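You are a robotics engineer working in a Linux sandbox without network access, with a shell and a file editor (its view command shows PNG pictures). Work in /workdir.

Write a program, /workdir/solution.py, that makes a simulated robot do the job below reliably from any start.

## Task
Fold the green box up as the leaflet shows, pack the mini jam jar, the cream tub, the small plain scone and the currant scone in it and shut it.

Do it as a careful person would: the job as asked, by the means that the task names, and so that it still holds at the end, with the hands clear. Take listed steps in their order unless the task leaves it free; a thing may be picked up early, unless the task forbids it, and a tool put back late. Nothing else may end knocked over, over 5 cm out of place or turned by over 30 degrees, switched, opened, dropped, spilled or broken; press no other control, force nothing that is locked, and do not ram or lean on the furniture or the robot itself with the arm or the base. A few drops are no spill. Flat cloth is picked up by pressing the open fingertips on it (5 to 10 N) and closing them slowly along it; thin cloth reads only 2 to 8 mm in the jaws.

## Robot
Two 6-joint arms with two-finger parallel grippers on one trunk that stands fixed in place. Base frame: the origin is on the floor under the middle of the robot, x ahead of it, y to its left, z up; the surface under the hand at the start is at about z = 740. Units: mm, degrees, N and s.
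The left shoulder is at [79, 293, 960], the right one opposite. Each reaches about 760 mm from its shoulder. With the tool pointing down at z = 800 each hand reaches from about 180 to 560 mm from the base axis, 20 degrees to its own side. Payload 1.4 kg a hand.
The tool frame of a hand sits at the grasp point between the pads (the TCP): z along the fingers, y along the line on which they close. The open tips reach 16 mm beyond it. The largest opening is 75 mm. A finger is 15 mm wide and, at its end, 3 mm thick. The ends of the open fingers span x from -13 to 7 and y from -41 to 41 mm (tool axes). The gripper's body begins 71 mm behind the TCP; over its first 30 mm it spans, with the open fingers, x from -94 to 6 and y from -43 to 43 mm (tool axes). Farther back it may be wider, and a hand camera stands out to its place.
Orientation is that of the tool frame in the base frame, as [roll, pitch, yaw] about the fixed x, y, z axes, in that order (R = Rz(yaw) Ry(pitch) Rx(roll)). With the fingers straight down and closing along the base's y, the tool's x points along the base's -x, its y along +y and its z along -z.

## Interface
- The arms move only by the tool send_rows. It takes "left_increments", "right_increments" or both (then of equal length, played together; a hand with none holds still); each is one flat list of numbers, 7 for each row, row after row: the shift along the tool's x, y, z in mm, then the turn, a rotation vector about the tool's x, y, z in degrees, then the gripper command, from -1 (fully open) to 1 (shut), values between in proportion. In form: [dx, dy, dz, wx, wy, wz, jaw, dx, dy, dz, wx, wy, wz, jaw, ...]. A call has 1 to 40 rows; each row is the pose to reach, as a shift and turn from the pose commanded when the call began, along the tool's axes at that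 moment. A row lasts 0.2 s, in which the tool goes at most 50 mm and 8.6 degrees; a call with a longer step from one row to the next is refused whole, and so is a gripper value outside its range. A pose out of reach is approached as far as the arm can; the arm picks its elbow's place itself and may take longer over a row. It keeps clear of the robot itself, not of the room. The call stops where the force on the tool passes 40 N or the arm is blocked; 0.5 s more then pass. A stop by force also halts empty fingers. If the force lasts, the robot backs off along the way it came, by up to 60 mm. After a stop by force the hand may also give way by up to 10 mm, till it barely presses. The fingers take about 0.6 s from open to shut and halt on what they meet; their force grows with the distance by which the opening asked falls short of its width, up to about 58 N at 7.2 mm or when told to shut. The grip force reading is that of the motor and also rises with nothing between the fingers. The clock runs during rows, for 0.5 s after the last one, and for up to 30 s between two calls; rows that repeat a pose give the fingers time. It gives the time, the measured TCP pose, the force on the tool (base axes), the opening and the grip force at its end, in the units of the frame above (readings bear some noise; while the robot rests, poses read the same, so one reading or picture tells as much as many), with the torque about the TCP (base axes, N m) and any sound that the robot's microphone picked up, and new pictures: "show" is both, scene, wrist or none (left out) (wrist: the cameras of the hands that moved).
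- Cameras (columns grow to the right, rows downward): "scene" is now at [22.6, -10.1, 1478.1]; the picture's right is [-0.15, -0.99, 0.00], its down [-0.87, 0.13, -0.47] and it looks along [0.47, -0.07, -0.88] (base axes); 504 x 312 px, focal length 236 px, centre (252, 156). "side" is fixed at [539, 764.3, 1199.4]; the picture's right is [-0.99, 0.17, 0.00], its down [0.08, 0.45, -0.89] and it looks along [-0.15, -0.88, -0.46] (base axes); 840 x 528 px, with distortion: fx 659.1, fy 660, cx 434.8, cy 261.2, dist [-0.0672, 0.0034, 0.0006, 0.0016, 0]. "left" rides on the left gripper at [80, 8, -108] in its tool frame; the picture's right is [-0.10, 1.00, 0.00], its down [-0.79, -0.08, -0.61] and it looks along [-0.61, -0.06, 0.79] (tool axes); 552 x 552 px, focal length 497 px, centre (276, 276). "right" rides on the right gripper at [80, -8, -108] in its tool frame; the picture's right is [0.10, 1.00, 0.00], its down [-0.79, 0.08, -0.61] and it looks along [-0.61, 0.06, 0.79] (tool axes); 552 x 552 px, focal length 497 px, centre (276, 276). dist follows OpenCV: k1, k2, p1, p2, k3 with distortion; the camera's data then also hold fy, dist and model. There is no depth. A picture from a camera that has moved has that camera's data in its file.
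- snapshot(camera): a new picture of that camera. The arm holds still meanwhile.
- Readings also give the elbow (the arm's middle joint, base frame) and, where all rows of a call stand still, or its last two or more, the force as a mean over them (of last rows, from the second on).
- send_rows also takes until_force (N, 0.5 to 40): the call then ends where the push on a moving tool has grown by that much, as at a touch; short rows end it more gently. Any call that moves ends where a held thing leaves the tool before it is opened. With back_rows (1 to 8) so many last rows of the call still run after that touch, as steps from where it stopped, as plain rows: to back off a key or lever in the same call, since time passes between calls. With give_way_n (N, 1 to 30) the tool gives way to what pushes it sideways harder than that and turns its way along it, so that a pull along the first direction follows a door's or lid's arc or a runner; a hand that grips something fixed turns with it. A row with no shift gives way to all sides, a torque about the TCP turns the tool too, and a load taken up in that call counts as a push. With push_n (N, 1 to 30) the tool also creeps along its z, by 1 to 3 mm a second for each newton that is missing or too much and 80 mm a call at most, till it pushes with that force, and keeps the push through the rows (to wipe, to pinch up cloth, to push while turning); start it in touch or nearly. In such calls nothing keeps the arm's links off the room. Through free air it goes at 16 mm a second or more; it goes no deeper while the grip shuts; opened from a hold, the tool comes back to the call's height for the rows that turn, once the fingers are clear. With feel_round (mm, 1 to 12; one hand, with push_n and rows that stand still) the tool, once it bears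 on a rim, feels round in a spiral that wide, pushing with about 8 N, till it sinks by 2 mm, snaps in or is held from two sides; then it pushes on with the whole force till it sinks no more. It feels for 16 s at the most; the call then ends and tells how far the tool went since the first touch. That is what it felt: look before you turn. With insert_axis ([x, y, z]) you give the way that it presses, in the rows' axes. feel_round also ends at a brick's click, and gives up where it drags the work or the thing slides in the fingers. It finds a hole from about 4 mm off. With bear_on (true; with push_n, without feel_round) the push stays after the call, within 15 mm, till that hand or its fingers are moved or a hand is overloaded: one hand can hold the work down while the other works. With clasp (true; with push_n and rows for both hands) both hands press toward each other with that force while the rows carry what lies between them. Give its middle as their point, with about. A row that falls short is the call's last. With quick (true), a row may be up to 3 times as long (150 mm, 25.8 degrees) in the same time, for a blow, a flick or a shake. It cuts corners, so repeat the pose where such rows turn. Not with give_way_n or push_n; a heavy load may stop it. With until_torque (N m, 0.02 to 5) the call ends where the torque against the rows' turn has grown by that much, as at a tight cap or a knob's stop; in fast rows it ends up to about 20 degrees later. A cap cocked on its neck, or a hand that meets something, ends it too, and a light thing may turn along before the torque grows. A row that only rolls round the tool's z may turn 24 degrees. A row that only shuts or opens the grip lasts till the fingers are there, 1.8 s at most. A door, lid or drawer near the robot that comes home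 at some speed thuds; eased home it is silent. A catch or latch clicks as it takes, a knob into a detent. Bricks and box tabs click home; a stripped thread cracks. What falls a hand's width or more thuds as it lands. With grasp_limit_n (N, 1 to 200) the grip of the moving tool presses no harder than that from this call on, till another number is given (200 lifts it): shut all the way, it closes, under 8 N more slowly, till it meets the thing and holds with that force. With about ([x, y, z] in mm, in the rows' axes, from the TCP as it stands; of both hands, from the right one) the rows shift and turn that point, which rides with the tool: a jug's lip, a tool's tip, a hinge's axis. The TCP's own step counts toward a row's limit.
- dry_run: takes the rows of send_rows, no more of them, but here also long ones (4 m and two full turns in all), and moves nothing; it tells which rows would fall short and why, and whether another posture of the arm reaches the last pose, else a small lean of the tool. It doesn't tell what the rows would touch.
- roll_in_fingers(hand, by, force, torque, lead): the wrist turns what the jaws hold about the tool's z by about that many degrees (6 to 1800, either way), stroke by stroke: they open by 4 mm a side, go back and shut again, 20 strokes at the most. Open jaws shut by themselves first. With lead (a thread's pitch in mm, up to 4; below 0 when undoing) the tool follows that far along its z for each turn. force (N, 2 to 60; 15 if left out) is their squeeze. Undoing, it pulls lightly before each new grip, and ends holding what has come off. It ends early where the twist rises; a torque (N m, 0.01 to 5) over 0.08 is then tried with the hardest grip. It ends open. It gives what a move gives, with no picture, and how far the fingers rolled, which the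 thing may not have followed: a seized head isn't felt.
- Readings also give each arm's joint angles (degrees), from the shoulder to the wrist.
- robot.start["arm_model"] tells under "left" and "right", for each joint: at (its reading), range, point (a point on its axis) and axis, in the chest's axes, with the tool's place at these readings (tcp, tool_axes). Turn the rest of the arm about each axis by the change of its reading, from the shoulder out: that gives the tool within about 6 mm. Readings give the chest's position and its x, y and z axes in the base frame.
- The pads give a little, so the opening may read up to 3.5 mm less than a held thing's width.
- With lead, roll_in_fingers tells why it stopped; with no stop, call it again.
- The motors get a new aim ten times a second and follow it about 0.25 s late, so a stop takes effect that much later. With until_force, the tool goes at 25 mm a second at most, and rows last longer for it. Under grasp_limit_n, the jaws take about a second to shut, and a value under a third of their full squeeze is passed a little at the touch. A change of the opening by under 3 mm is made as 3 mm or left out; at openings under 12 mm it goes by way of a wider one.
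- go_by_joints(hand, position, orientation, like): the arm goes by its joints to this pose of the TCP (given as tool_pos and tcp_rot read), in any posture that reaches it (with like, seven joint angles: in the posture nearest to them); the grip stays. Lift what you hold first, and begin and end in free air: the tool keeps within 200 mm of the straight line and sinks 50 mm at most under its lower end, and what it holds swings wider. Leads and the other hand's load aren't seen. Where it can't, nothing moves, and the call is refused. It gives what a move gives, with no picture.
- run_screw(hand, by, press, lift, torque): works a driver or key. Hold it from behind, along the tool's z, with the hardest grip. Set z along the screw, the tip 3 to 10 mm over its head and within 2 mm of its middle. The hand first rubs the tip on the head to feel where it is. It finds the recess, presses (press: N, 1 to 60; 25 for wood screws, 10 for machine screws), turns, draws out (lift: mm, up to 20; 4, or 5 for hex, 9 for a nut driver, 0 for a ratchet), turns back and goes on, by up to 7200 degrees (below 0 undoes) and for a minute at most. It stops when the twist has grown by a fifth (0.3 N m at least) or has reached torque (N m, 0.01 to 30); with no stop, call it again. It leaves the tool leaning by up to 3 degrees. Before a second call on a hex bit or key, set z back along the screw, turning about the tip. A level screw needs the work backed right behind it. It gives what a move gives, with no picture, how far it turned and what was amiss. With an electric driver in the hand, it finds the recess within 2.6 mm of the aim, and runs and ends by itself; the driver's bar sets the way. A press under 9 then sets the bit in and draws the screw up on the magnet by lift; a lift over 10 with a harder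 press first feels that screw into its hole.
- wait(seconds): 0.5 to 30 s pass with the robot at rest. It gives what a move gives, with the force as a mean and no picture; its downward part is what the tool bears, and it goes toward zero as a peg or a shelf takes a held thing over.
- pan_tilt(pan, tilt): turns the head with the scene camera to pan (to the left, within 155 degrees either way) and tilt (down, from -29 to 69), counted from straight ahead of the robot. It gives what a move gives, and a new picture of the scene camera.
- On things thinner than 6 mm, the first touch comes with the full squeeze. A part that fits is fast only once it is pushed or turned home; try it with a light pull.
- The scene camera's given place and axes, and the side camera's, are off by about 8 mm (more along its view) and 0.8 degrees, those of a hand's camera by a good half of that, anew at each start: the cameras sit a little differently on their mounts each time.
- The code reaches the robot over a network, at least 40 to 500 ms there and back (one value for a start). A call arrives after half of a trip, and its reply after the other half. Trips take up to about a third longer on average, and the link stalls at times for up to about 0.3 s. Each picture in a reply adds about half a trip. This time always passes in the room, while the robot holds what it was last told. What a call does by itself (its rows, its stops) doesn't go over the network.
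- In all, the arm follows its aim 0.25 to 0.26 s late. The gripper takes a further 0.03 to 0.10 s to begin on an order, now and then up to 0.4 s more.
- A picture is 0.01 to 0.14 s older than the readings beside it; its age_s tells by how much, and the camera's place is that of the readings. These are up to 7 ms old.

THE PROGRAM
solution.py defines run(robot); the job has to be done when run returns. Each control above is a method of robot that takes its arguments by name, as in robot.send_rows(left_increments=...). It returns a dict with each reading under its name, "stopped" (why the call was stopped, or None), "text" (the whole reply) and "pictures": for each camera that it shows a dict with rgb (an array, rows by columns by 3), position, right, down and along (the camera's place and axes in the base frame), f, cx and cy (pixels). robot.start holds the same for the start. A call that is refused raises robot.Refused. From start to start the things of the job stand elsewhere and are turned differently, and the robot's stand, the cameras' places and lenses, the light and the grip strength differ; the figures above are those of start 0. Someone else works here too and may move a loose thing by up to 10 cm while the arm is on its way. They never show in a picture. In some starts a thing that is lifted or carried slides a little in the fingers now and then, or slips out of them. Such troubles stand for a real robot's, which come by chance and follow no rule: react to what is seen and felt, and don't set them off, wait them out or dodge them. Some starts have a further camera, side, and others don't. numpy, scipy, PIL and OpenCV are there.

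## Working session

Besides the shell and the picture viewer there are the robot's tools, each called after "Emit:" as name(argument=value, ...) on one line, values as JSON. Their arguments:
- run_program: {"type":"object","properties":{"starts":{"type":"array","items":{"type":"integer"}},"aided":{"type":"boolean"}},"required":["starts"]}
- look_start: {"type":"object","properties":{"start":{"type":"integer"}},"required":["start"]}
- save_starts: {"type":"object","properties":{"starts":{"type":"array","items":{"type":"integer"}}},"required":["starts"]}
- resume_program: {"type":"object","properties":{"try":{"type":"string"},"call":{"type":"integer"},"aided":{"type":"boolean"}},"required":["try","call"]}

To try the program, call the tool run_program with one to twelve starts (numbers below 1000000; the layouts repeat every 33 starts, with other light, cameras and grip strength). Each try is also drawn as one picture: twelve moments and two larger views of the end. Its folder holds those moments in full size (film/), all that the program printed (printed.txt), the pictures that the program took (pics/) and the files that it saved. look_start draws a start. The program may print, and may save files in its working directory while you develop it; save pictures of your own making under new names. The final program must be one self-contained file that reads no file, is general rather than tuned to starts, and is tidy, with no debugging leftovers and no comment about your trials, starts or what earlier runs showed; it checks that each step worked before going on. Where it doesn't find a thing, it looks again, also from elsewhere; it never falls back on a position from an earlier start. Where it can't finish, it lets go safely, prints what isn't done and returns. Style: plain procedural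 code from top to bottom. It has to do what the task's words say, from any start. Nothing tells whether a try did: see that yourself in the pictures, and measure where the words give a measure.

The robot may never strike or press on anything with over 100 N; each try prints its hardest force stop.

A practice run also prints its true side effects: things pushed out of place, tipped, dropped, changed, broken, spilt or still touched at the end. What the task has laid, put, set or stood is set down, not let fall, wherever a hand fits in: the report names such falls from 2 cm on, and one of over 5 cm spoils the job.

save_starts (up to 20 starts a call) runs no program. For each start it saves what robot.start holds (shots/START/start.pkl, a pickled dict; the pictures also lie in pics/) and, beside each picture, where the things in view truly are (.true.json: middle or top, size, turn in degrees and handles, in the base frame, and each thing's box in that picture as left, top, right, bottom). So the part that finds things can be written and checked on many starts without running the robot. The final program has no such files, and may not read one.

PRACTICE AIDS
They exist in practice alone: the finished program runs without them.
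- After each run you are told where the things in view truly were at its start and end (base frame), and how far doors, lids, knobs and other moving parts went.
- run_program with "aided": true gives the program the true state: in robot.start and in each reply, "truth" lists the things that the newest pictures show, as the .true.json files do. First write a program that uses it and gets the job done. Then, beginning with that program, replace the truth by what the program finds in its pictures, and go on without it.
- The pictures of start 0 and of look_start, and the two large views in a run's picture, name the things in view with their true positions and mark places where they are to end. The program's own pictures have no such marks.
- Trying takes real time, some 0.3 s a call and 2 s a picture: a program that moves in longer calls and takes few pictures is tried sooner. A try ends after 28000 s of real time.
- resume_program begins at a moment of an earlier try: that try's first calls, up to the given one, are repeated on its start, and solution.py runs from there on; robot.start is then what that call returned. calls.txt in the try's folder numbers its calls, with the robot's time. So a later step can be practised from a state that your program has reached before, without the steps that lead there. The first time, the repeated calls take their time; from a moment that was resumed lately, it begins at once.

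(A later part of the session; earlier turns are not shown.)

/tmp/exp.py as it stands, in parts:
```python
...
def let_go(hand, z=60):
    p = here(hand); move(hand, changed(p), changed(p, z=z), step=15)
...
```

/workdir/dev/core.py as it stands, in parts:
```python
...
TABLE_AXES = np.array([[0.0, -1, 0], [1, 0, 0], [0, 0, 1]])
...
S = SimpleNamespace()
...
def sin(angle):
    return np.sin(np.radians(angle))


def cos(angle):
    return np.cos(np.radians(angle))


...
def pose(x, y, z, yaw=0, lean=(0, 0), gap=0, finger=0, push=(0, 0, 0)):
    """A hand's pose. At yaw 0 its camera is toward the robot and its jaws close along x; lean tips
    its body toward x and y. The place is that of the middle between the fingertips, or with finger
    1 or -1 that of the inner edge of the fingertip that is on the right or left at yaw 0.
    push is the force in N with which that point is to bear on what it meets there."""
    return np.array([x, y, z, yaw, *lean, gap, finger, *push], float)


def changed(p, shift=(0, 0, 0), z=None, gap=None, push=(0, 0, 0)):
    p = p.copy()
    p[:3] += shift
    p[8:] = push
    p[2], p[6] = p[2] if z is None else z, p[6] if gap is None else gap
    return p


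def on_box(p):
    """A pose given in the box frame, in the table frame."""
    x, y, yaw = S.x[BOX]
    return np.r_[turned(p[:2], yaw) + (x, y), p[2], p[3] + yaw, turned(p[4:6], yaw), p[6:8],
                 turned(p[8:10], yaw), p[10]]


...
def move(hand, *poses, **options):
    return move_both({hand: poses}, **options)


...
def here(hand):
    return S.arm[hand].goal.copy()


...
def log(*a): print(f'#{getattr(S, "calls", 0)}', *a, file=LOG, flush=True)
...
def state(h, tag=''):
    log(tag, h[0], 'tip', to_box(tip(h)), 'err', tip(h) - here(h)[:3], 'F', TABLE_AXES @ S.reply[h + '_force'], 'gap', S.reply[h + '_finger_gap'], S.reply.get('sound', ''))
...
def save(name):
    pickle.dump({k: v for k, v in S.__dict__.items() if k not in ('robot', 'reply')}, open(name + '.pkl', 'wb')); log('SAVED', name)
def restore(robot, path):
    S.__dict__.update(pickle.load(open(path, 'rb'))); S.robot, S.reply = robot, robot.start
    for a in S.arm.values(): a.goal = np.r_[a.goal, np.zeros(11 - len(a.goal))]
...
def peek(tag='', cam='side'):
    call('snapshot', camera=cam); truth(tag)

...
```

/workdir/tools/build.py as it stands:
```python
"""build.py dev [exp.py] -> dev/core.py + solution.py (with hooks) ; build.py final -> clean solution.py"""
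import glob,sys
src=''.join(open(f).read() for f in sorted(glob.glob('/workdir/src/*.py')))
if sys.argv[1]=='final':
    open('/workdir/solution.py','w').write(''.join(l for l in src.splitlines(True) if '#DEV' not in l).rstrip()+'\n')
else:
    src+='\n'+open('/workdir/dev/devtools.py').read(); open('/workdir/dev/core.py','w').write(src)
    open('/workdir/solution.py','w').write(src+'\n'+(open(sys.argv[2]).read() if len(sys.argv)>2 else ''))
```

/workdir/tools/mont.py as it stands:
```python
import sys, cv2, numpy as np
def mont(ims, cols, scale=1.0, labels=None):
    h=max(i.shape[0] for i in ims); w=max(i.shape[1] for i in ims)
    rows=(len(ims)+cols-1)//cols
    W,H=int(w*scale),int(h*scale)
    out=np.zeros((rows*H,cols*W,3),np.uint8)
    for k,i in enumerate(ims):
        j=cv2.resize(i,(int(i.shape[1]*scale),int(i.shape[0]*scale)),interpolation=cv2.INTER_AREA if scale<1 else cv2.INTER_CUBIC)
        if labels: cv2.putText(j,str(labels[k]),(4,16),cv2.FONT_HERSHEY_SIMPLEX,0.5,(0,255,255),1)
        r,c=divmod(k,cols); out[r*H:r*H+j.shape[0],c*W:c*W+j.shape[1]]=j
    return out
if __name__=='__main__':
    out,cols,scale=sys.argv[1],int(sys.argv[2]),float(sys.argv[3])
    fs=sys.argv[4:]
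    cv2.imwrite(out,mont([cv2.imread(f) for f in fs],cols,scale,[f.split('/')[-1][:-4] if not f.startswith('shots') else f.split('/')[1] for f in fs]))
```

```bash
cd /workdir; cat src/c_move.py src/d_see.py
```

```text
# ---------------------------------------------------------------- moving

def pose(x, y, z, yaw=0, lean=(0, 0), gap=0, finger=0, push=(0, 0, 0)):
    """A hand's pose. At yaw 0 its camera is toward the robot and its jaws close along x; lean tips
    its body toward x and y. The place is that of the middle between the fingertips, or with finger
    1 or -1 that of the inner edge of the fingertip that is on the right or left at yaw 0.
    push is the force in N with which that point is to bear on what it meets there."""
    return np.array([x, y, z, yaw, *lean, gap, finger, *push], float)


def changed(p, shift=(0, 0, 0), z=None, gap=None, push=(0, 0, 0)):
    p = p.copy()
    p[:3] += shift
    p[8:] = push
    p[2], p[6] = p[2] if z is None else z, p[6] if gap is None else gap
    return p


def on_box(p):
    """A pose given in the box frame, in the table frame."""
    x, y, yaw = S.x[BOX]
    return np.r_[turned(p[:2], yaw) + (x, y), p[2], p[3] + yaw, turned(p[4:6], yaw), p[6:8],
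                 turned(p[8:10], yaw), p[10]]


def to_box(point):
    return np.r_[turned(point[:2] - S.x[BOX][:2], -S.x[BOX][2]), point[2:3]]


def tip_offset(p):
    return np.array([2, -p[7] * p[6] / 2, 16])


def tool_pose(p):
    axes = turn([-p[5], p[4], 0]) @ turn(Z * p[3]) @ FINGERS_DOWN
    return p[:3] - axes @ tip_offset(p), axes


def tip(hand):
    """Where the point of the hand that its last pose named has truly got to."""
    place, axes = true_pose(hand)
    return place + axes @ tip_offset(S.arm[hand].goal)


def joints_for(hand, p, near=None):
    if near is None:
        out = p[:2] - S.arm[hand].links[0][:2]
        heading = -SIDE[hand] * np.degrees(np.arctan2(out[0], out[1]))
        near = np.array([heading, 30, 90, 60, 90, 0.0])
        near[5] = heading - SIDE[hand] * p[3]
    return solve_joints(hand, *tool_pose(p), near, arm_errors(hand))


def reaches(hand, *poses, margin=4):
    return all(joints_for(hand, p)[1] > margin for p in poses)


def call(name, **arguments):
    reply = getattr(S.robot, name)(**arguments)
    S.calls += 1  #DEV
    note_truth(reply)  #DEV
    if "left_tool_pos" in reply:
        S.reply = reply
    return reply


def jump(hand, p):
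    """Go by the joints through free air. This also fixes the pose that later rows start from."""
    arm = S.arm[hand]
    joints, margin = joints_for(hand, p)
    if margin < 1:
        raise Failed(f"the {hand} hand does not reach {p[:3].round()}")
    place, axes = chain(hand, joints)[:2]
    angles = Rotation.from_matrix(TABLE_AXES.T @ axes).as_euler("xyz", degrees=True)
    call("go_by_joints", hand=hand, position=(TABLE_AXES.T @ place + TABLE_ORIGIN).tolist(),
         orientation=angles.tolist(), like=np.insert(joints, 2, 0).tolist())
    arm.way = np.sign(joints - arm.joints)
    arm.command, arm.joints, arm.goal = (place, axes), joints, changed(p, gap=arm.goal[6])


def plan_rows(hand, poses, step, spin):
    """Rows along straight lines through the poses, led so as to make up for the joints' friction."""
    arm = S.arm[hand]
    here, joints, way, rows = arm.goal, arm.joints, arm.way, []
    for there in poses:
        (a, a_axes), (b, b_axes) = tool_pose(here), tool_pose(there)
        swing = np.linalg.norm(turn_vector(b_axes @ a_axes.T))
        length = np.linalg.norm(b - a) + 2.5 * np.linalg.norm(there[8:] - here[8:])
        count = int(max(length / step, max(swing, abs(there[3] - here[3])) / spin)) + 1
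        for k in range(1, count + 1):
            p = here + (there - here) * k / count
            solved, margin = joints_for(hand, p, joints)
            points, axes = chain(hand, solved, arm_errors(hand))[2:4]
            solved = solved + np.degrees(np.cross(axes, p[:3] - points) @ p[8:] / STIFFNESS)
            if min(margin, joint_margin(hand, solved)) < 1.5:
                raise Failed(f"the {hand} hand does not reach {p[:3].round()}")
            way, joints = np.clip(way + (solved - joints) / 0.1, -1, 1), solved
            command = chain(hand, joints + SERVO_BIAS + (FRICTION_LAG + BACKLASH) * way)[:2]
            last = rows[-1][0] if rows else arm.command
            shift, swing = command[0] - last[0], turn_vector(command[1] @ last[1].T)
            parts = int(max(np.linalg.norm(shift) / 49, np.linalg.norm(swing) / 8.5)) + 1
            rows += [((last[0] + shift * i / parts, turn(swing * i / parts) @ last[1]), p, joints, way)
                     for i in range(1, parts + 1)]
        here = there
    return rows


def move_both(paths, step=30, spin=6, **options):
    """Play a path for each named hand. Returns False where the robot ended the call early."""
    plans = {hand: plan_rows(hand, poses, step, spin) for hand, poses in paths.items()}
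    total = max(map(len, plans.values()))
    for first in range(0, total, 40):
        arguments, last = {}, min(first + 40, total)
        for hand, rows in plans.items():
            arm, numbers = S.arm[hand], []
            place, axes = arm.command
            for k in range(first, last):
                arm.command, arm.goal, arm.joints, arm.way = rows[min(k, len(rows) - 1)]
                numbers += [*(arm.command[0] - place) @ axes, *turn_vector(axes.T @ arm.command[1]),
                            np.clip(1 - arm.goal[6] / 37.5, -1, 1)]
            arguments[hand + "_increments"] = [float(n) for n in numbers]
        reply = call("send_rows", **arguments, **options)
        if reply["stopped"] or "short" in reply["text"]:
            log("STOP", reply["stopped"], [l for l in reply["text"].split("\n") if "short" in l])  #DEV
            for hand in plans:
                take_stock(hand)
            return False
    note_move(plans)  #DEV
    return True


def move(hand, *poses, **options):
    return move_both({hand: poses}, **options)


def take_stock(hand):
    """Take the pose that the arm reads for the one it was last told."""
    arm = S.arm[hand]
    place, axes = true_pose(hand)
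    up = -axes[:, 2]
    lean = up[:2] * np.degrees(np.arccos(min(up[2], 1))) / max(np.linalg.norm(up[:2]), 1e-9)
    level = turn([lean[1], -lean[0], 0]) @ axes
    yaw = np.degrees(np.arctan2(level[0, 0], -level[1, 0]))
    arm.goal = np.r_[place + axes @ tip_offset(arm.goal), yaw, lean, arm.goal[6:8], 0, 0, 0]
    arm.command, arm.joints = read_pose(hand), read_joints(hand)


def here(hand):
    return S.arm[hand].goal.copy()


def set_up(robot):
    S.robot, S.reply = robot, robot.start
    S.calls = 0  #DEV
    S.x = np.zeros(SIZE)
    S.cov = np.diag(np.r_[ARM_SPREAD, ARM_SPREAD, [8] * 3, [0.8] * 3, np.zeros(SIZE - 70)] ** 2)
    S.arm = {hand: make_arm(hand) for hand in HANDS}
    S.things = {}
    for hand, arm in S.arm.items():
        arm.goal = pose(0, 0, 0, gap=75)
        take_stock(hand)
        place, axes = read_pose(hand)
        eye, view = given_camera(S.reply["pictures"][hand])
        arm.mount = ((eye - place) @ axes, axes.T @ view)


# ---------------------------------------------------------------- seeing the box

def given_camera(picture):
    view = Rotation.from_matrix(np.array([picture[k] for k in ("right", "down", "along")]).T)
    return TABLE_AXES @ (np.array(picture["position"]) - TABLE_ORIGIN), TABLE_AXES @ view.as_matrix()


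def project(shot, points):
    local = (points - shot.eye) @ shot.view
    return local[..., :2] / np.maximum(local[..., 2:], 1) * shot.f + shot.centre


def rays(shot, pixels):
    flat = (np.asarray(pixels, float) - shot.centre) / shot.f
    return np.concatenate([flat, np.ones_like(flat[..., :1])], -1) @ shot.view.T


def sample(image, pixels, outside=0.0):
    return ndimage.map_coordinates(image, [pixels[..., 1] - 0.5, pixels[..., 0] - 0.5], np.float32,
                                   order=1, cval=outside)


def aim_camera(shot):
    """Set a picture's camera by the estimate, and how its place and turn depend on the estimate."""
    slope = np.zeros((6, SIZE))
    if shot.camera == "scene":
        shot.eye, shot.view = shot.given[0] + S.x[HEAD][:3], turn(S.x[HEAD][3:]) @ shot.given[1]
        slope[:, HEAD] = np.eye(6)
    else:
        errors, (offset, view) = arm_errors(shot.camera), S.arm[shot.camera].mount
        place, axes, points, joint_axes, frames = chain(shot.camera, shot.joints, errors)
        shot.eye, shot.view = place + axes @ (offset + errors[26:29]), axes @ turn(errors[29:]) @ view
        turns = np.r_[joint_axes, [X, Y]]
        shifts = np.radians(np.cross(turns, shot.eye - np.r_[points, points[:1], points[:1]]))
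        own = slope[:, ARM[shot.camera]:ARM[shot.camera] + 32]
        own[:, [0, 1, 2, 3, 4, 5, 24, 25]] = np.c_[shifts, turns].T
        own[:3, 6:24] = np.hstack([np.eye(3), *frames[:5]])
        own[:3, 26:29] = own[3:, 29:] = axes
    shot.slope = slope


def body_spheres(hand, joints, gap):
    """The gripper, its camera, the wrist and the forearm as rows of centre and radius."""
    place, axes, points, _, _ = chain(hand, joints, arm_errors(hand))
    rods = [((-43, 0, -95), (-43, 0, -175), 31), ((-10, 0, -112), (70, 0, -112), 10),
            ((87, 0, -112), (87, 0, -112), 24)]
    for s in (-1, 1):
        y = s * gap / 2
        rods += [((2, y + s * 2, 11), (0, y + s * 5, -12), 6),
                 ((-4, y + s * 9, -26), (-4, y + s * 12, -50), 12),
                 ((-12, y + s * 4, -2), (-42, y + s * 8, -33), 7),
                 ((-28, y + s * 11, -45), (-84, y + s * 11, -58), 12),
                 ((-10, s * 22, -72), (-80, s * 22, -72), 20)]
    rods = [(place + axes @ a, place + axes @ b, r) for a, b, r in rods]
    wrist = place + axes @ (-43, 0, -168)
    housing = wrist + (points[4] - wrist) * 72 / np.linalg.norm(points[4] - wrist)
    rods += [(wrist, housing, 32), (housing, points[3], 34), (points[3], points[2], 36),
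             (points[2], points[1], 36)]
    return np.array([(*c, r) for a, b, r in rods
                     for c in np.linspace(a, b, int(np.linalg.norm(b - a) / r) + 2)])


def cover(shot, mask, spheres):
    depths = (spheres[:, :3] - shot.eye) @ shot.view[:, 2]
    for centre, radius, depth in zip(project(shot, spheres[:, :3]), spheres[:, 3], depths):
        if depth > radius and abs(centre).max() < 3000:
            stretch = np.sqrt(1 + np.sum(((centre - shot.centre) / shot.f) ** 2))
            cv2.circle(mask, np.int32(centre).tolist(), int(radius * shot.f / depth * stretch), 1, -1)


def robot_mask(shot):
    """Where the robot's own parts hide the table in a picture."""
    mask = np.zeros(shot.rgb.shape[:2], np.uint8)
    for hand in HANDS:
        gap = S.reply[hand + "_finger_gap"]
        if hand != shot.camera:
            cover(shot, mask, body_spheres(hand, link_angles(hand), gap) + (0, 0, 0, 6))
            continue
        place, axes = true_pose(hand)
        parts = [[(8, y, z) for y in (-47, 47) for z in (-64, -80)] + [(-94, -47, -64), (-94, 47, -64)]]
        for s in (-1, 1):
            parts.append([(x, s * (gap / 2 + y), z) for x, thick, z in
                          ((8, 3, 16), (-5, 3, 16), (8, 25, -50), (8, 25, -66), (-94, 25, -50))
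                          for y in (0, thick)])
        for part in parts:
            hull = cv2.convexHull(np.int32(project(shot, place + np.array(part) @ axes.T)))
            cv2.fillConvexPoly(mask, hull, 1)
            cv2.polylines(mask, [hull], True, 1, 14 if S.arm[hand].mounted else 50)
    return mask


def take(camera, picture=None):
    """A new picture with its camera, its greenness and what hides parts of it."""
    picture = picture or call("snapshot", camera=camera)["pictures"][camera]
    shot = SimpleNamespace(camera=camera, rgb=np.asarray(picture["rgb"]), f=picture["f"],
                           centre=np.array([picture["cx"], picture["cy"]]), given=given_camera(picture),
                           joints=None if camera == "scene" else link_angles(camera))
    aim_camera(shot)
    smooth = cv2.GaussianBlur(shot.rgb.astype(np.float32), (0, 0), 0.7) + 4
    red, green, blue = smooth.transpose(2, 0, 1)
    shot.smooth = smooth
    shot.green = np.log(green / np.maximum(red, 0.9 * blue))
    shot.contrast = (green - red) / cv2.GaussianBlur(green, (0, 0), 8)
    shot.hidden = robot_mask(shot)
    return shot


def cast(eye, directions, frames):
    """How many lengths of each direction it is from the eye to each panel's nearer face."""
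    rotations, shifts = frames
    starts = np.einsum("ki,kij->kj", eye - shifts, rotations)[:, None]
    ways = directions @ rotations
    reach = (np.sign(starts[..., 2]) * CARD / 2 - starts[..., 2]) / (ways[..., 2] + 1e-9)
    hit = panel_at(starts + ways * reach[..., None]) == np.arange(len(NAMES))[:, None]
    return np.where(hit & (reach > 0), reach, np.inf)


def visible_edges(shot, frames):
    """The edge points that should show as a border of green: panels, points, pixels, normals."""
    rotations, shifts = frames[0][EDGE_PANEL], frames[1][EDGE_PANEL]
    middle = np.einsum("nij,nj->ni", rotations, EDGE_POINT) + shifts
    outward = np.einsum("nij,nj->ni", rotations, EDGE_NORMAL)
    face = rotations[:, :, 2] * np.sign(np.sum((shot.eye - middle) * rotations[:, :, 2], 1))[:, None]
    points = middle + face * CARD / 2
    pixels = project(shot, points)
    along = project(shot, points + np.cross(face, outward)) - pixels
    normals = along[:, ::-1] * (1, -1) / (np.linalg.norm(along, axis=1)[:, None] + 1e-9)
    spread = np.sum((project(shot, points + outward) - pixels) * normals, 1)
    normals *= np.sign(spread)[:, None]
    cut_width = np.sum((project(shot, points - face * CARD) - pixels) * normals, 1)
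    depth = (points - shot.eye) @ shot.view[:, 2]
    keep = (depth > 30) & (abs(spread) * depth > 0.15 * shot.f) & (sample(shot.hidden, pixels, 1) == 0)
    keep = np.flatnonzero(keep)
    open_view = cast(shot.eye, rays(shot, pixels[keep]), frames).min(0) > depth[keep] - 5
    beyond = cast(shot.eye, rays(shot, pixels[keep] + 1.5 * normals[keep]), frames).min(0)
    keep = keep[open_view & (np.isinf(beyond) | (EDGE_CUT[keep] & (cut_width[keep] > 2.5)))]
    return EDGE_PANEL[keep], points[keep], pixels[keep], normals[keep]


def edge_slopes(shot, x, frames, panels, points, pixels, normals):
    """How far each edge point moves along its normal with the camera, the box and each crease."""
    depth = (points - shot.eye) @ shot.view[:, 2]
    pull = np.c_[normals, -np.sum(normals * (pixels - shot.centre), 1) / shot.f]
    pull = (pull * (shot.f / depth)[:, None]) @ shot.view.T
    columns = [-pull, -np.radians(np.cross(points - shot.eye, pull)), pull[:, :2],
               np.radians(np.cross(points - frames[1][0], pull))[:, 2:]]
    for k, name in enumerate(NAMES[1:], 1):
        _, point, axis, _ = PANELS[name]
        arm = points - (frames[0][k] @ (*point, 0) + frames[1][k])
        columns.append(np.radians(np.cross(arm, pull) @ (frames[0][k] @ axis)) * CARRIED[name][panels])
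    return np.column_stack(columns)


def find_borders(shot, pixels, normals, ranges):
    """How far along its normal from each pixel green ends; nan where it does not within range."""
    steps = np.arange(-int(ranges.max()) - 5, int(ranges.max()) + 6)
    line = pixels[:, None] + normals[:, None] * steps[:, None]
    green, contrast = sample(shot.green, line, np.nan), sample(shot.contrast, line, np.nan)
    inside = 2 if shot.camera == "scene" else 3
    fits = (green[:, 5 - inside:-5 - inside] > 0.13) & (np.minimum(green[:, 7:-3], green[:, 9:-1]) < 0.11)
    fits &= (sample(shot.hidden, line, 1)[:, 5:-5] == 0) & (abs(steps[5:-5]) <= ranges[:, None])
    drop = np.nan_to_num(contrast[:, 4:-6] - contrast[:, 6:-4])
    best = (drop * fits * (1 - 0.4 * abs(steps[5:-5]) / ranges[:, None])).argmax(1)
    best, rows = np.clip(best, 1, drop.shape[1] - 2), np.arange(len(pixels))
    before, peak, after = (drop[rows, best + k] for k in (-1, 0, 1))
    fine = np.clip((before - after) / np.minimum(2 * (before - 2 * peak + after), -1e-6), -0.5, 0.5)
    return np.where(fits[rows, best] & (peak > 0.04), steps[5:-5][best] + fine, np.nan)


def fit_box(shot, least=0.55):
    """Correct the whole estimate by the box's edges in a picture. Returns for each panel how many
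    of its edge points were met and how many should show, or None where the picture does not fit."""
    link = np.r_[shot.slope, np.eye(SIZE)[BOX.start:]]
    jitter = np.zeros(len(link))
    jitter[:6] = [0.2] * 3 + [0.03] * 3 if shot.camera == "scene" else [0.6] * 3 + [0.15] * 3
    prior = link @ S.cov @ link.T + np.diag(jitter ** 2)
    eye, view, change, unit = shot.eye, shot.view, np.zeros(len(link)), np.eye(len(link))
    for share in (2.5, 2, 1.5, 1, 0.7, 0.45, 0.3, 0.15, 0.07, 0, 0):
        x = np.r_[S.x[:BOX.start], S.x[BOX.start:] + change[6:]]
        shot.eye, shot.view = eye + change[:3], turn(change[3:6]) @ view
        frames = panel_frames(x)
        panels, points, pixels, normals = visible_edges(shot, frames)
        if len(panels) < 15:
            break
        slopes = edge_slopes(shot, x, frames, panels, points, pixels, normals)
        ranges = np.minimum(share * np.sqrt(np.sum(slopes @ prior * slopes, 1)), 40 * share) + 4
        offsets = find_borders(shot, pixels, normals, ranges)
        found = np.isfinite(offsets)
        slopes, ranges, target = slopes[found], ranges[found], offsets[found] + slopes[found] @ change
        for _ in range(4):
            miss = target - slopes @ change
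            weights = 1 / (1 + (4 * miss / ranges) ** 2) / (ranges / 2.5) ** 2
            information = slopes.T @ (slopes * weights[:, None])
            pull = np.linalg.solve(unit + information @ prior, slopes.T @ (weights * target))
            change = prior @ pull
    met = abs(offsets) < 2.5 if len(panels) >= 15 else np.zeros(0, bool)
    show_fit(shot, pixels, met, change, prior)  #DEV
    if met.sum() < max(15, least * len(met)):
        aim_camera(shot)
        return None
    gain = S.cov @ link.T
    S.x = S.x + gain @ pull
    S.cov = S.cov - gain @ np.linalg.solve(unit + information @ prior, information) @ gain.T
    S.cov = (S.cov + S.cov.T) / 2
    return {name: (met[panels == k].sum(), (panels == k).sum()) for k, name in enumerate(NAMES)}


def fit_fingertips(shot):
    """Find where a hand's camera sits from its open fingertips, seen against the green card."""
    hand, half = shot.camera, S.reply[shot.camera + "_finger_gap"] / 2 + 1.2
    offset, view = S.arm[hand].mount
    corners = np.array([(7.5, -half, 16), (7.5, half, 16)])

    def seen(errors):
        local = (corners - offset - errors[:3]) @ turn(errors[3:]) @ view
        return local[:, :2] / local[:, 2:] * shot.f + shot.centre

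    index = np.arange(26, 32) + ARM[hand]
    found = []
    for column, row in seen(S.x[index]).astype(int):
        window = shot.green[row - 50:row + 60, column - 45:column + 45]
        level = (np.percentile(window, 80) + np.percentile(window[-20:], 15)) / 2
        labels = ndimage.label(ndimage.binary_opening(window < level, np.ones((3, 3))))[0]
        finger = labels == np.bincount(labels[-1], minlength=2)[1:].argmax() + 1
        rows, columns = np.nonzero(finger)
        if len(rows) < 200 or rows.min() < 5 or finger[rows.min() + 8].sum() > 22:
            return False
        found.append((column - 44.5 + columns[rows < rows.min() + 4].mean(), row - 50 + rows.min()))
    for _ in range(2):
        slope = np.array([(seen(S.x[index] + e) - seen(S.x[index])).ravel() for e in np.eye(6)]).T
        gain = S.cov[:, index] @ slope.T
        gain = gain @ np.linalg.inv(slope @ gain[index] + 1.5 * np.eye(4))
        S.x = S.x + gain @ (found - seen(S.x[index])).ravel()
        S.cov = S.cov - gain @ slope @ S.cov[index]
    log("fingertips", hand, np.ravel(found), (found - seen(S.x[index])).ravel(), S.x[index])  #DEV
    S.arm[hand].mounted = True
    return True
```

```bash
cd /workdir; cat exp/lib.py; echo ------; cat exp/e4.py; echo -----; cat dev/devtools.py; echo ----; cat dev/fake.py; cat tools/lg.sh tools/x.sh tools/last.sh; ls runs | tail -5
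```

```text
def hold(hand, p, force=15):
    move(hand, on_box(changed(p, z=70)), on_box(changed(p, z=12)))
    move(hand, on_box(changed(p, z=3)), on_box(changed(p, z=3, push=(0,0,-force))), step=8)
def arc_y(p, y0, a):
    "turn the place of pose p about the crease along x at y0"
    q = p.copy(); r, h = p[1] - y0, p[2] - 1.5
    q[1], q[2] = y0 + r * cos(a) - h * sin(a), 1.5 + r * sin(a) + h * cos(a); return q
def arc_x(p, x0, a):
    s = np.sign(x0); q = p.copy(); r, h = s * (p[0] - x0), p[2] - 1.5
    q[0], q[2] = x0 + s * (r * cos(a) - h * sin(a)), 1.5 + r * sin(a) + h * cos(a); return q
def let_go(hand, z=60):
    p = here(hand); move(hand, changed(p), changed(p, z=z), step=15)
def arc(p, name, a, tilt=0):
    "pose p (box frame, flat blank) swung about a crease of the floor; the push swings along"
    _, point, axis, _ = PANELS[name]; c = np.array([*point, 1.5]); R = turn(axis * a); q = p.copy()
    q[:3] = c + R @ (p[:3] - c); q[8:] = R @ p[8:]; q[4:6] += tilt * np.cross(axis, Z)[:2]; return q
def flat_to_box(point, name, **angles):
    x = np.zeros(SIZE)
    for k, v in angles.items(): x[CREASE[k.replace('_', ' ')]] = v
    R, t = panel_frames(x); k = NAMES.index(name); return R[k] @ (np.array(point) - (0, 0, 1.5)) + t[k], R[k]
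def drag(hand, goal, at=(0,0), N=6):
    start=S.x[BOX].copy(); yaw=SIDE[hand]*40-wrap(start[2]-goal[2])/2; p=pose(*at,3,yaw,turned((0,-15),yaw),gap=70)
    move(hand,on_box(changed(p,z=70)),on_box(changed(p,z=10)))
    move(hand,on_box(changed(p,push=(0,0,-N))),step=8); state(hand,'pressed')
    a=on_box(p); S.x[BOX]=goal; b=on_box(p); way=(b-a)[:3]/np.linalg.norm((b-a)[:3])*.5*N
    move(hand,changed(a,push=way-N*Z),changed(b,push=way-N*Z),changed(b,push=-N*Z),step=12,spin=3); state(hand,'dragged')
    move(hand,changed(b),changed(b,z=90),step=15)
    expect(BOX,None,[8,8,3]); fit_box(take(hand)); estimate(); truth()
def lift_ear(hand,name,N=6,alpha=13,top=42,tilt=-.7):
    s=SIDE[hand]; d=1 if 'back' in name else -1
    p=pose(s*157.4,d*89,1,0,(s*alpha,0))
    move(hand,on_box(changed(p,(s*8,0,60))),on_box(changed(p,(s*6,0,12))))
    move(hand,on_box(changed(p,(s*4,0,0),push=(0,0,-2))),on_box(changed(p,push=(-s*N,0,-3))),step=5); state(hand,'preload')
    move(hand,*[on_box(arc(changed(p,push=(-s*N,0,min(a/14,1)*.8)),name,a,tilt)) for a in np.linspace(0,top,7)],step=10,spin=5); state(hand,'lifted'); peek('',hand)
    move(hand,changed(here(hand)),changed(here(hand),(s*15,0,20)),changed(here(hand),(s*40,0,30)),step=15); peek('released',hand)
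def wedge(hand,name,top=35,ly=0):
    s=SIDE[hand]; d=1 if 'back' in name else -1
    p=pose(s*92,d*106,3,0,(s*50,ly))
    move(hand,on_box(changed(p,(s*85,0,50))),on_box(changed(p,(s*65,0,8))))
    move(hand,on_box(changed(p,(s*40,0,0))),on_box(changed(p,(s*15,0,0))),on_box(changed(p,(0,0,2),push=(-s*1,0,0))),step=8); state(hand,'under'); peek('',hand)
    move(hand,*[on_box(changed(arc(changed(p,z=-2),name,a),push=(-s*1.5,-d*3.3*sin(a),3.3*cos(a)*min(a/14,1)))) for a in np.linspace(7,top,5)],step=8); state(hand,'wedged'); peek('',hand); peek()
    move(hand,changed(here(hand),(s*30,0,0)),changed(here(hand),(s*80,0,0))); peek('released',hand)
------
def run(robot):
    restore(robot,'/workdir/runs/037_start2/x.pkl')
    hand='right'
    def P(a,F=0,gap=0,lean=-20):
        q=arc(pose(97,95,25,0,(0,lean),gap,push=(0,-F*.55,F*.83)),'back',a); return on_box(q)
    move(hand,changed(here(hand),z=100),changed(P(0,gap=40),(0,-20,60)),P(0,gap=40),step=20)
    move(hand,P(0),P(0),P(0),P(0),grasp_limit_n=30); state(hand,'grasp'); peek('',hand)
    for a in (10,20,30,45,60,75):
        move(hand,P(a,3.6*(a if a<14 else .4*a+8.4)/42),step=8); state(hand,a); peek('',hand)
    peek()
    move(hand,P(30),step=8); state(hand,'30 noff'); peek('',hand)
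    move(hand,P(30,gap=40),P(30,gap=40),changed(P(30,gap=40),(0,-30,60))); peek('rel',hand); save('y')
-----
# development hooks, appended to the build
import pickle, os
np.set_printoptions(suppress=True, linewidth=220, precision=1)
LOG = open('log.txt', 'a') if 'runs' in os.getcwd() else None
TRUTH = {}
SHOW = [True]
def log(*a): print(f'#{getattr(S, "calls", 0)}', *a, file=LOG, flush=True)
def note_truth(r):
    if r.get('truth') and r.get('pictures'):
        TRUTH.clear(); TRUTH.update({t['name']: t for t in r['truth']})
def short(n): return ''.join(w[0] if w in ('left', 'right') else w[:2].capitalize() for w in n.replace(' wall', '').replace('lid wing', 'wing').replace(' flap', '').split())
def truth(tag=''):
    b = TRUTH.get('green box')
    log(tag, 'TRUTH', ' '.join(f"{short(n[10:])}={t['now']:.0f}" for n, t in sorted(TRUTH.items()) if 'now' in t and abs(t['now']) > 0.7), b and (-b['centre'][1], b['centre'][0], b['centre'][2], b['yaw'] + 90, b['tilt']))
def estimate(tag=''):
    log(tag, 'EST', ' '.join(f"{short(n)}={crease(n):.0f}" for n in sorted(CREASE) if abs(crease(n)) > 0.7), S.x[BOX])
def state(h, tag=''):
    log(tag, h[0], 'tip', to_box(tip(h)), 'err', tip(h) - here(h)[:3], 'F', TABLE_AXES @ S.reply[h + '_force'], 'gap', S.reply[h + '_finger_gap'], S.reply.get('sound', ''))
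def show_fit(shot, pixels, met, change, prior):
    if not SHOW[0]: return
    log('fit', shot.camera, f'{met.sum()}/{len(met)}', change[:9])
    im = shot.rgb[..., ::-1].copy(); im[shot.hidden > 0] //= 2
    for p, m in zip(pixels, met): cv2.circle(im, (int(p[0]), int(p[1])), 1, (0, 255, 255) if m else (0, 0, 255), -1)
    os.makedirs('fit', exist_ok=True); cv2.imwrite(f'fit/{S.calls:03d}_{shot.camera}.jpg', im)
def save(name):
    pickle.dump({k: v for k, v in S.__dict__.items() if k not in ('robot', 'reply')}, open(name + '.pkl', 'wb')); log('SAVED', name)
def restore(robot, path):
    S.__dict__.update(pickle.load(open(path, 'rb'))); S.robot, S.reply = robot, robot.start
    for a in S.arm.values(): a.goal = np.r_[a.goal, np.zeros(11 - len(a.goal))]
def fold_state(**angles):
    x = S.x.copy()
    for k, v in angles.items():
        for n in CREASE:
            if n == k.replace('_', ' ') or n.endswith(' ' + k.replace('_', ' ')) and k not in ('front', 'back'): x[CREASE[n]] = v
    return x
_G = np.array([(a, b, 0) for a in np.arange(-240, 241, 5.) for b in np.arange(-127, 310, 5.)]); _K = panel_at(_G); _G, _K = np.r_[_G[_K >= 0], EDGE_POINT], np.r_[_K[_K >= 0], EDGE_PANEL]
def panel_cloud(x):
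    R, t = panel_frames(x); return np.einsum('nij,nj->ni', R[_K], _G) + t[_K]
def spheres_at(h, p):
    j, m = joints_for(h, p); return body_spheres(h, j, p[6]), m
def clear_panels(sp, x, skip=(), ignore=0, at=None):
    P = panel_cloud(x); k = np.array([not any(NAMES[i] == s for s in skip) for i in range(len(NAMES))])[_K]
    if ignore: sp = sp[np.linalg.norm(sp[:, :3] - at, axis=1) > ignore]
    d = np.linalg.norm(sp[:, None, :3] - P[k][None], axis=2) - sp[:, 3:] - 1.5; i = np.unravel_index(d.argmin(), d.shape)
    return round(d[i]), NAMES[_K[k][i[1]]]
def clear_arms(a, b): return round((np.linalg.norm(a[:, None, :3] - b[None, :, :3], axis=2) - a[:, None, 3] - b[None, :, 3]).min())
def offline(box=(0, 390, 0)):
    import types
    set_up(types.SimpleNamespace(start=pickle.load(open('/workdir/shots/2/start.pkl', 'rb')))); S.x[BOX] = box
def peek(tag='', cam='side'):
    call('snapshot', camera=cam); truth(tag)

def note_move(plans):
    if LOG is None: return
    with open('moves.txt', 'a') as f:
        for h in plans:
            a = S.arm[h]; c = solve_joints(h, *a.command, a.joints)[0]
            print(SIDE[h], *np.r_[a.goal, a.joints, c, read_joints(h), a.way, S.reply[h + '_force']].round(3), file=f)
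----
"""kinematic stand-in to check reach of an experiment before a real try"""
import sys; sys.path.insert(0,'/workdir/dev')
import pickle,numpy as np,runpy,os,types
os.chdir('/workdir/view'); G=runpy.run_path('/workdir/solution.py'); g=G['run'].__globals__; S=g['S']
st=pickle.load(open('/workdir/shots/2/start.pkl','rb')); st['truth']=[dict(name='green box',centre=[388,-44,742],yaw=-90,tilt=0)]
def call(name,**kw):
    S.calls+=1
    if name=='send_rows':
        for h in g['HANDS']:
            if h+'_increments' in kw:
                a=np.r_[[np.zeros(7)],np.reshape(kw[h+'_increments'],(-1,7))]
                if np.linalg.norm(np.diff(a[:,:3],axis=0),axis=1).max()>50: print('LONG ROW',S.calls)
                r=[g['turn'](v) for v in a[:,3:6]]
                if max(np.linalg.norm(g['turn_vector'](p.T@q)) for p,q in zip(r,r[1:]))>8.6: print('BIG TURN',S.calls)
        sp=[g['body_spheres'](h,S.arm[h].joints,S.arm[h].goal[6]) for h in g['HANDS']]; c=g['clear_arms'](*sp)
        if c<10: print('ARMS',S.calls,c)
    return dict(stopped=None,text='',pictures=st['pictures'])
g.update(call=call,take=lambda *a,**k:None,fit_box=lambda *a,**k:{},fit_fingertips=lambda s:False,state=lambda *a:0,truth=lambda *a:0,save=lambda n:0,estimate=lambda *a:0,read_joints=lambda h:getattr(S.arm[h],'joints',np.array(st[h+'_joint angles'])[g['JOINTS']]))
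g["TRUTH"].update({"green box "+n+w:dict(now=10) for n in g["NAMES"] for w in (""," wall")}); g["log"]=lambda *a:0
g['run'](types.SimpleNamespace(start=st)); print('fake ok',S.calls)
#!/bin/bash
d=$(ls -dt /workdir/runs/*/ | head -1); echo $d; cut -c1-240 $d/log.txt | sed 's/  */ /g; s/\[ /[/g; s/ \]/]/g; s/\.0,/,/g' | awk '/TRUTH/{sub(/^#[0-9]+ /,""); sub(/TRUTH/,""); printf " |%s", $0; next}{printf "\n%s",$0}' | grep . | tail -n ${1:-200}; tail -4 $d/printed.txt
#!/bin/bash
# x.sh exp.py : build dev solution with exp/lib.py + exp
cd /workdir; cat exp/lib.py $1 > /tmp/exp.py; python3 tools/build.py dev /tmp/exp.py
#!/bin/bash
# last.sh [cols scale pattern]: log of the newest run and a montage of its pictures
d=$(ls -dt /workdir/runs/*/ | head -1); echo $d; cut -c1-260 $d/log.txt; tail -5 $d/printed.txt
if [ -n "$1" ]; then python3 /workdir/tools/mont.py /workdir/view/a.png $1 $2 $(ls $d/pics/*.png | grep -v /000_ | grep -E "$3" | sort | tail -n ${4:-100}); fi
034_start2
035_start2
036_start2
037_start2
038_start2
```

View /workdir/view/a.png

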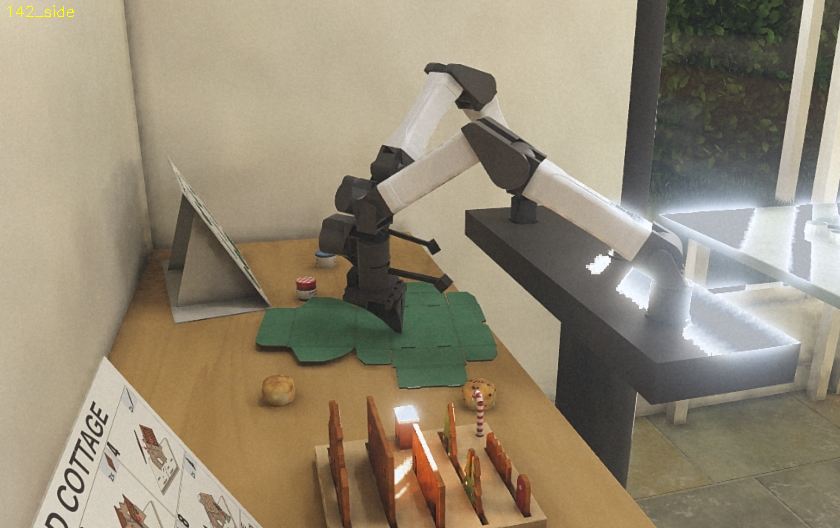

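View /workdir/start0/pics/000_side.png

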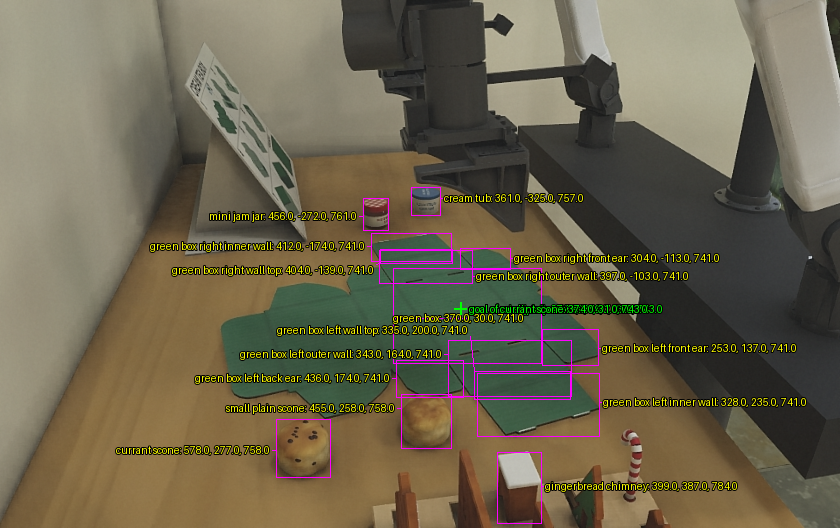

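```bash
cd /workdir
cat > exp/e4.py <<'E'
def wall_pose(th,v,u,lean,gap=0,F=0,x=99.6):
    return pose(x,61.5+v*cos(th)-u*sin(th),1.5+v*sin(th)+u*cos(th),0,(0,lean),gap,push=(0,0,-F))
def mom(h,tag=''): log(tag,'M',TABLE_AXES@S.reply[h+'_moment']*1000,'grip',S.reply[h+'_grasp_force'])
def stroke(hand,th0,th1,v,u,lean0):
    P=lambda th,gap=0,F=0: on_box(wall_pose(th,v,u,lean0-(th-th0),gap,F))
    move(hand,changed(P(th0,40),(0,-10,60)),P(th0,40),step=20)
    move(hand,P(th0),P(th0),P(th0),P(th0),grasp_limit_n=200); state(hand,'grasp'); mom(hand)
    for a in np.linspace(th0,th1,4)[1:]:
        move(hand,P(a,0,5),step=8,spin=4); state(hand,a); mom(hand); peek('',hand)
    peek()
    move(hand,P(th1-20,0,2),step=8,spin=4); peek('back20',hand)
    move(hand,P(th1-20,40),P(th1-20,40),P(th1-20,40),changed(P(th1-20,40),(0,-30,70))); peek('rel',hand)
def run(robot):
    restore(robot,'/workdir/runs/037_start2/x.pkl')
    let_go('left',80); move('left',pose(-230,330,150,-30,(0,-10),0))
    hand='right'
    move(hand,changed(here(hand),z=100))
    stroke(hand,0,51,30,25,-3); save('y')
E
tools/x.sh exp/e4.py && python3 dev/fake.py
```

```text
fake ok 109
```

Emit:
resume_program(try="037_start2", call=93, aided=true)

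```text
start 2: the program ran to its end; ended at 184 s after 16 calls; force stops 0; side effects: none; picture: runs/039_start2/film.png
truly, at the start (base frame, mm): green box middle [388.0, -44.0, 742.0], turned -90.0 degrees; mini jam jar middle [568.0, -282.0, 761.0], turned -25.0 degrees; green box inside top [392.0, -44.0, 743.0], turned -90.0 degrees; cream tub middle [515.0, -431.0, 757.0], turned -10.0 degrees; small plain scone middle [658.0, 192.0, 758.0], turned 87.0 degrees; currant scone middle [363.0, 282.0, 758.0], turned 44.0 degrees; green box right front ear middle [295.0, -171.0, 742.0], turned to -0.0 degrees (shut 90.0, open 0.0); green box left front ear middle [295.0, 84.0, 742.0], turned to -0.0 degrees (shut 90.0, open 0.0); green box right outer wall middle [389.0, -180.0, 742.0], turned to 0.0 degrees (shut 90.0, open 0.0); green box right wall top middle [389.0, -216.0, 742.0], turned to -0.0 degrees (shut 90.0, open 0.0); green box right inner wall middle [389.0, -252.0, 742.0], turned to -0.0 degrees (shut 90.0, open 0.0); green box front wall middle [294.0, -44.0, 742.0], turned to -0.0 degrees (shut 90.0, open 0.0); green box left outer wall middle [388.0, 93.0, 742.0], turned to 0.0 degrees (shut 90.0, open 0.0); green box right back ear middle [482.0, -171.0, 742.0], turned to -0.0 degrees (shut 90.0, open 0.0); green box left wall top middle [388.0, 129.0, 742.0], turned to -0.0 degrees (shut 90.0, open 0.0); green box left inner wall middle [388.0, 165.0, 742.0], turned to -0.0 degrees (shut 90.0, open 0.0)
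truly, at the end (base frame, mm): green box middle [396.0, -32.0, 762.0], turned -91.0 degrees; mini jam jar middle [579.0, -227.0, 761.0], turned -31.0 degrees; green box inside top [400.0, -32.0, 763.0], turned -91.0 degrees; cream tub middle [515.0, -431.0, 757.0], turned -10.0 degrees; small plain scone middle [658.0, 192.0, 758.0], turned 87.0 degrees; currant scone middle [363.0, 282.0, 758.0], turned 44.0 degrees; green box right back ear middle [485.0, -133.0, 769.0], turned to 89.5 degrees (shut 90.0, open 0.0); green box right outer wall middle [394.0, -169.0, 762.0], turned to 0.0 degrees (shut 90.0, open 0.0); green box right wall top middle [394.0, -205.0, 762.0], turned to -0.0 degrees (shut 90.0, open 0.0); green box right front ear middle [308.0, -158.0, 796.0], turned to 5.8 degrees (shut 90.0, open 0.0); green box right inner wall middle [394.0, -241.0, 762.0], turned to -0.0 degrees (shut 90.0, open 0.0); green box back wall middle [487.0, -33.0, 742.0], turned to 19.3 degrees (shut 90.0, open 0.0); green box front wall middle [307.0, -31.0, 794.0], turned to 0.0 degrees (shut 90.0, open 0.0); green box left inner wall middle [398.0, 177.0, 762.0], turned to -0.0 degrees (shut 90.0, open 0.0); green box left front ear middle [310.0, 96.0, 794.0], turned to 0.0 degrees (shut 90.0, open 0.0); green box left wall top middle [398.0, 141.0, 762.0], turned to -0.0 degrees (shut 90.0, open 0.0)
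truly, parts that move: green box right front ear turns from 90 (shut) to 0 (open) degrees: -0 at the start, -0 to 5.8 on the way, 5.8 at the end; green box left front ear turns from 90 (shut) to 0 (open) degrees: -0 at the start, -0 to -0 on the way, 0 at the end; green box right outer wall turns from 90 (shut) to 0 (open) degrees: 0 at the start, 0 to 0 on the way, 0 at the end; green box right wall top turns from 90 (shut) to 0 (open) degrees: -0 at the start, -0 to -0 on the way, -0 at the end; green box right inner wall turns from 90 (shut) to 0 (open) degrees: -0 at the start, -0 to -0 on the way, -0 at the end; green box front wall turns from 90 (shut) to 0 (open) degrees: -0 at the start, -0 to -0 on the way, 0 at the end; green box left outer wall turns from 90 (shut) to 0 (open) degrees: 0 at the start, 0 to 0 on the way, 0 at the end; green box right back ear turns from 90 (shut) to 0 (open) degrees: -0 at the start, -0 to 98.9 on the way, 89.5 at the end
```

```bash
cd /workdir; tools/lg.sh; tools/last.sh 2 0.8 'side' 2 >/dev/null
```

```text
/workdir/runs/039_start2/
#98 grasp r tip [99.6 93.1 25.4] err [-0. 1.6 -1.1] F [0.1 -1.9 1.5] gap 2.0 
#98 M [-50. -20. -80.] grip 60.0
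#99 17.0 r tip [100.3 84.1 33.9] err [0.7 1.2 -0.3] F [-1.1 7.2 3.8] gap 2.0 
#99 M [-390. -20. 40.] grip 59.7 | Ba=17 rBaEa=89 rFrEa=6 (32, 392, 741, -1, 0)
#101 34.0 r tip [100.6 73.7 39.4] err [1. 1.3 0.4] F [-1.2 4.9 3.9] gap 2.0 
#101 M [-300. 20. 10.] grip 59.9 | Ba=34 rBaEa=89 rFrEa=6 (32, 392, 741, -1, 0)
#103 51.0 r tip [99.8 61.2 41.8] err [0.2 0.3 1.2] F [0.2 -0.1 9.] gap 2.0 
#103 M [-310. 40. -40.] grip 60.1 | Ba=51 rBaEa=89 rFrEa=6 (32, 392, 741, -1, 0) | Ba=51 rBaEa=89 rFrEa=6 (32, 392, 741, -1, 0) |back20  Ba=31 rBaEa=89 rFrEa=6 (32, 392, 741, -1, 0) |rel  Ba=19 rBaEa=90 rFrEa=6 (32, 396, 762, -1, 20)
#109 SAVED y
```

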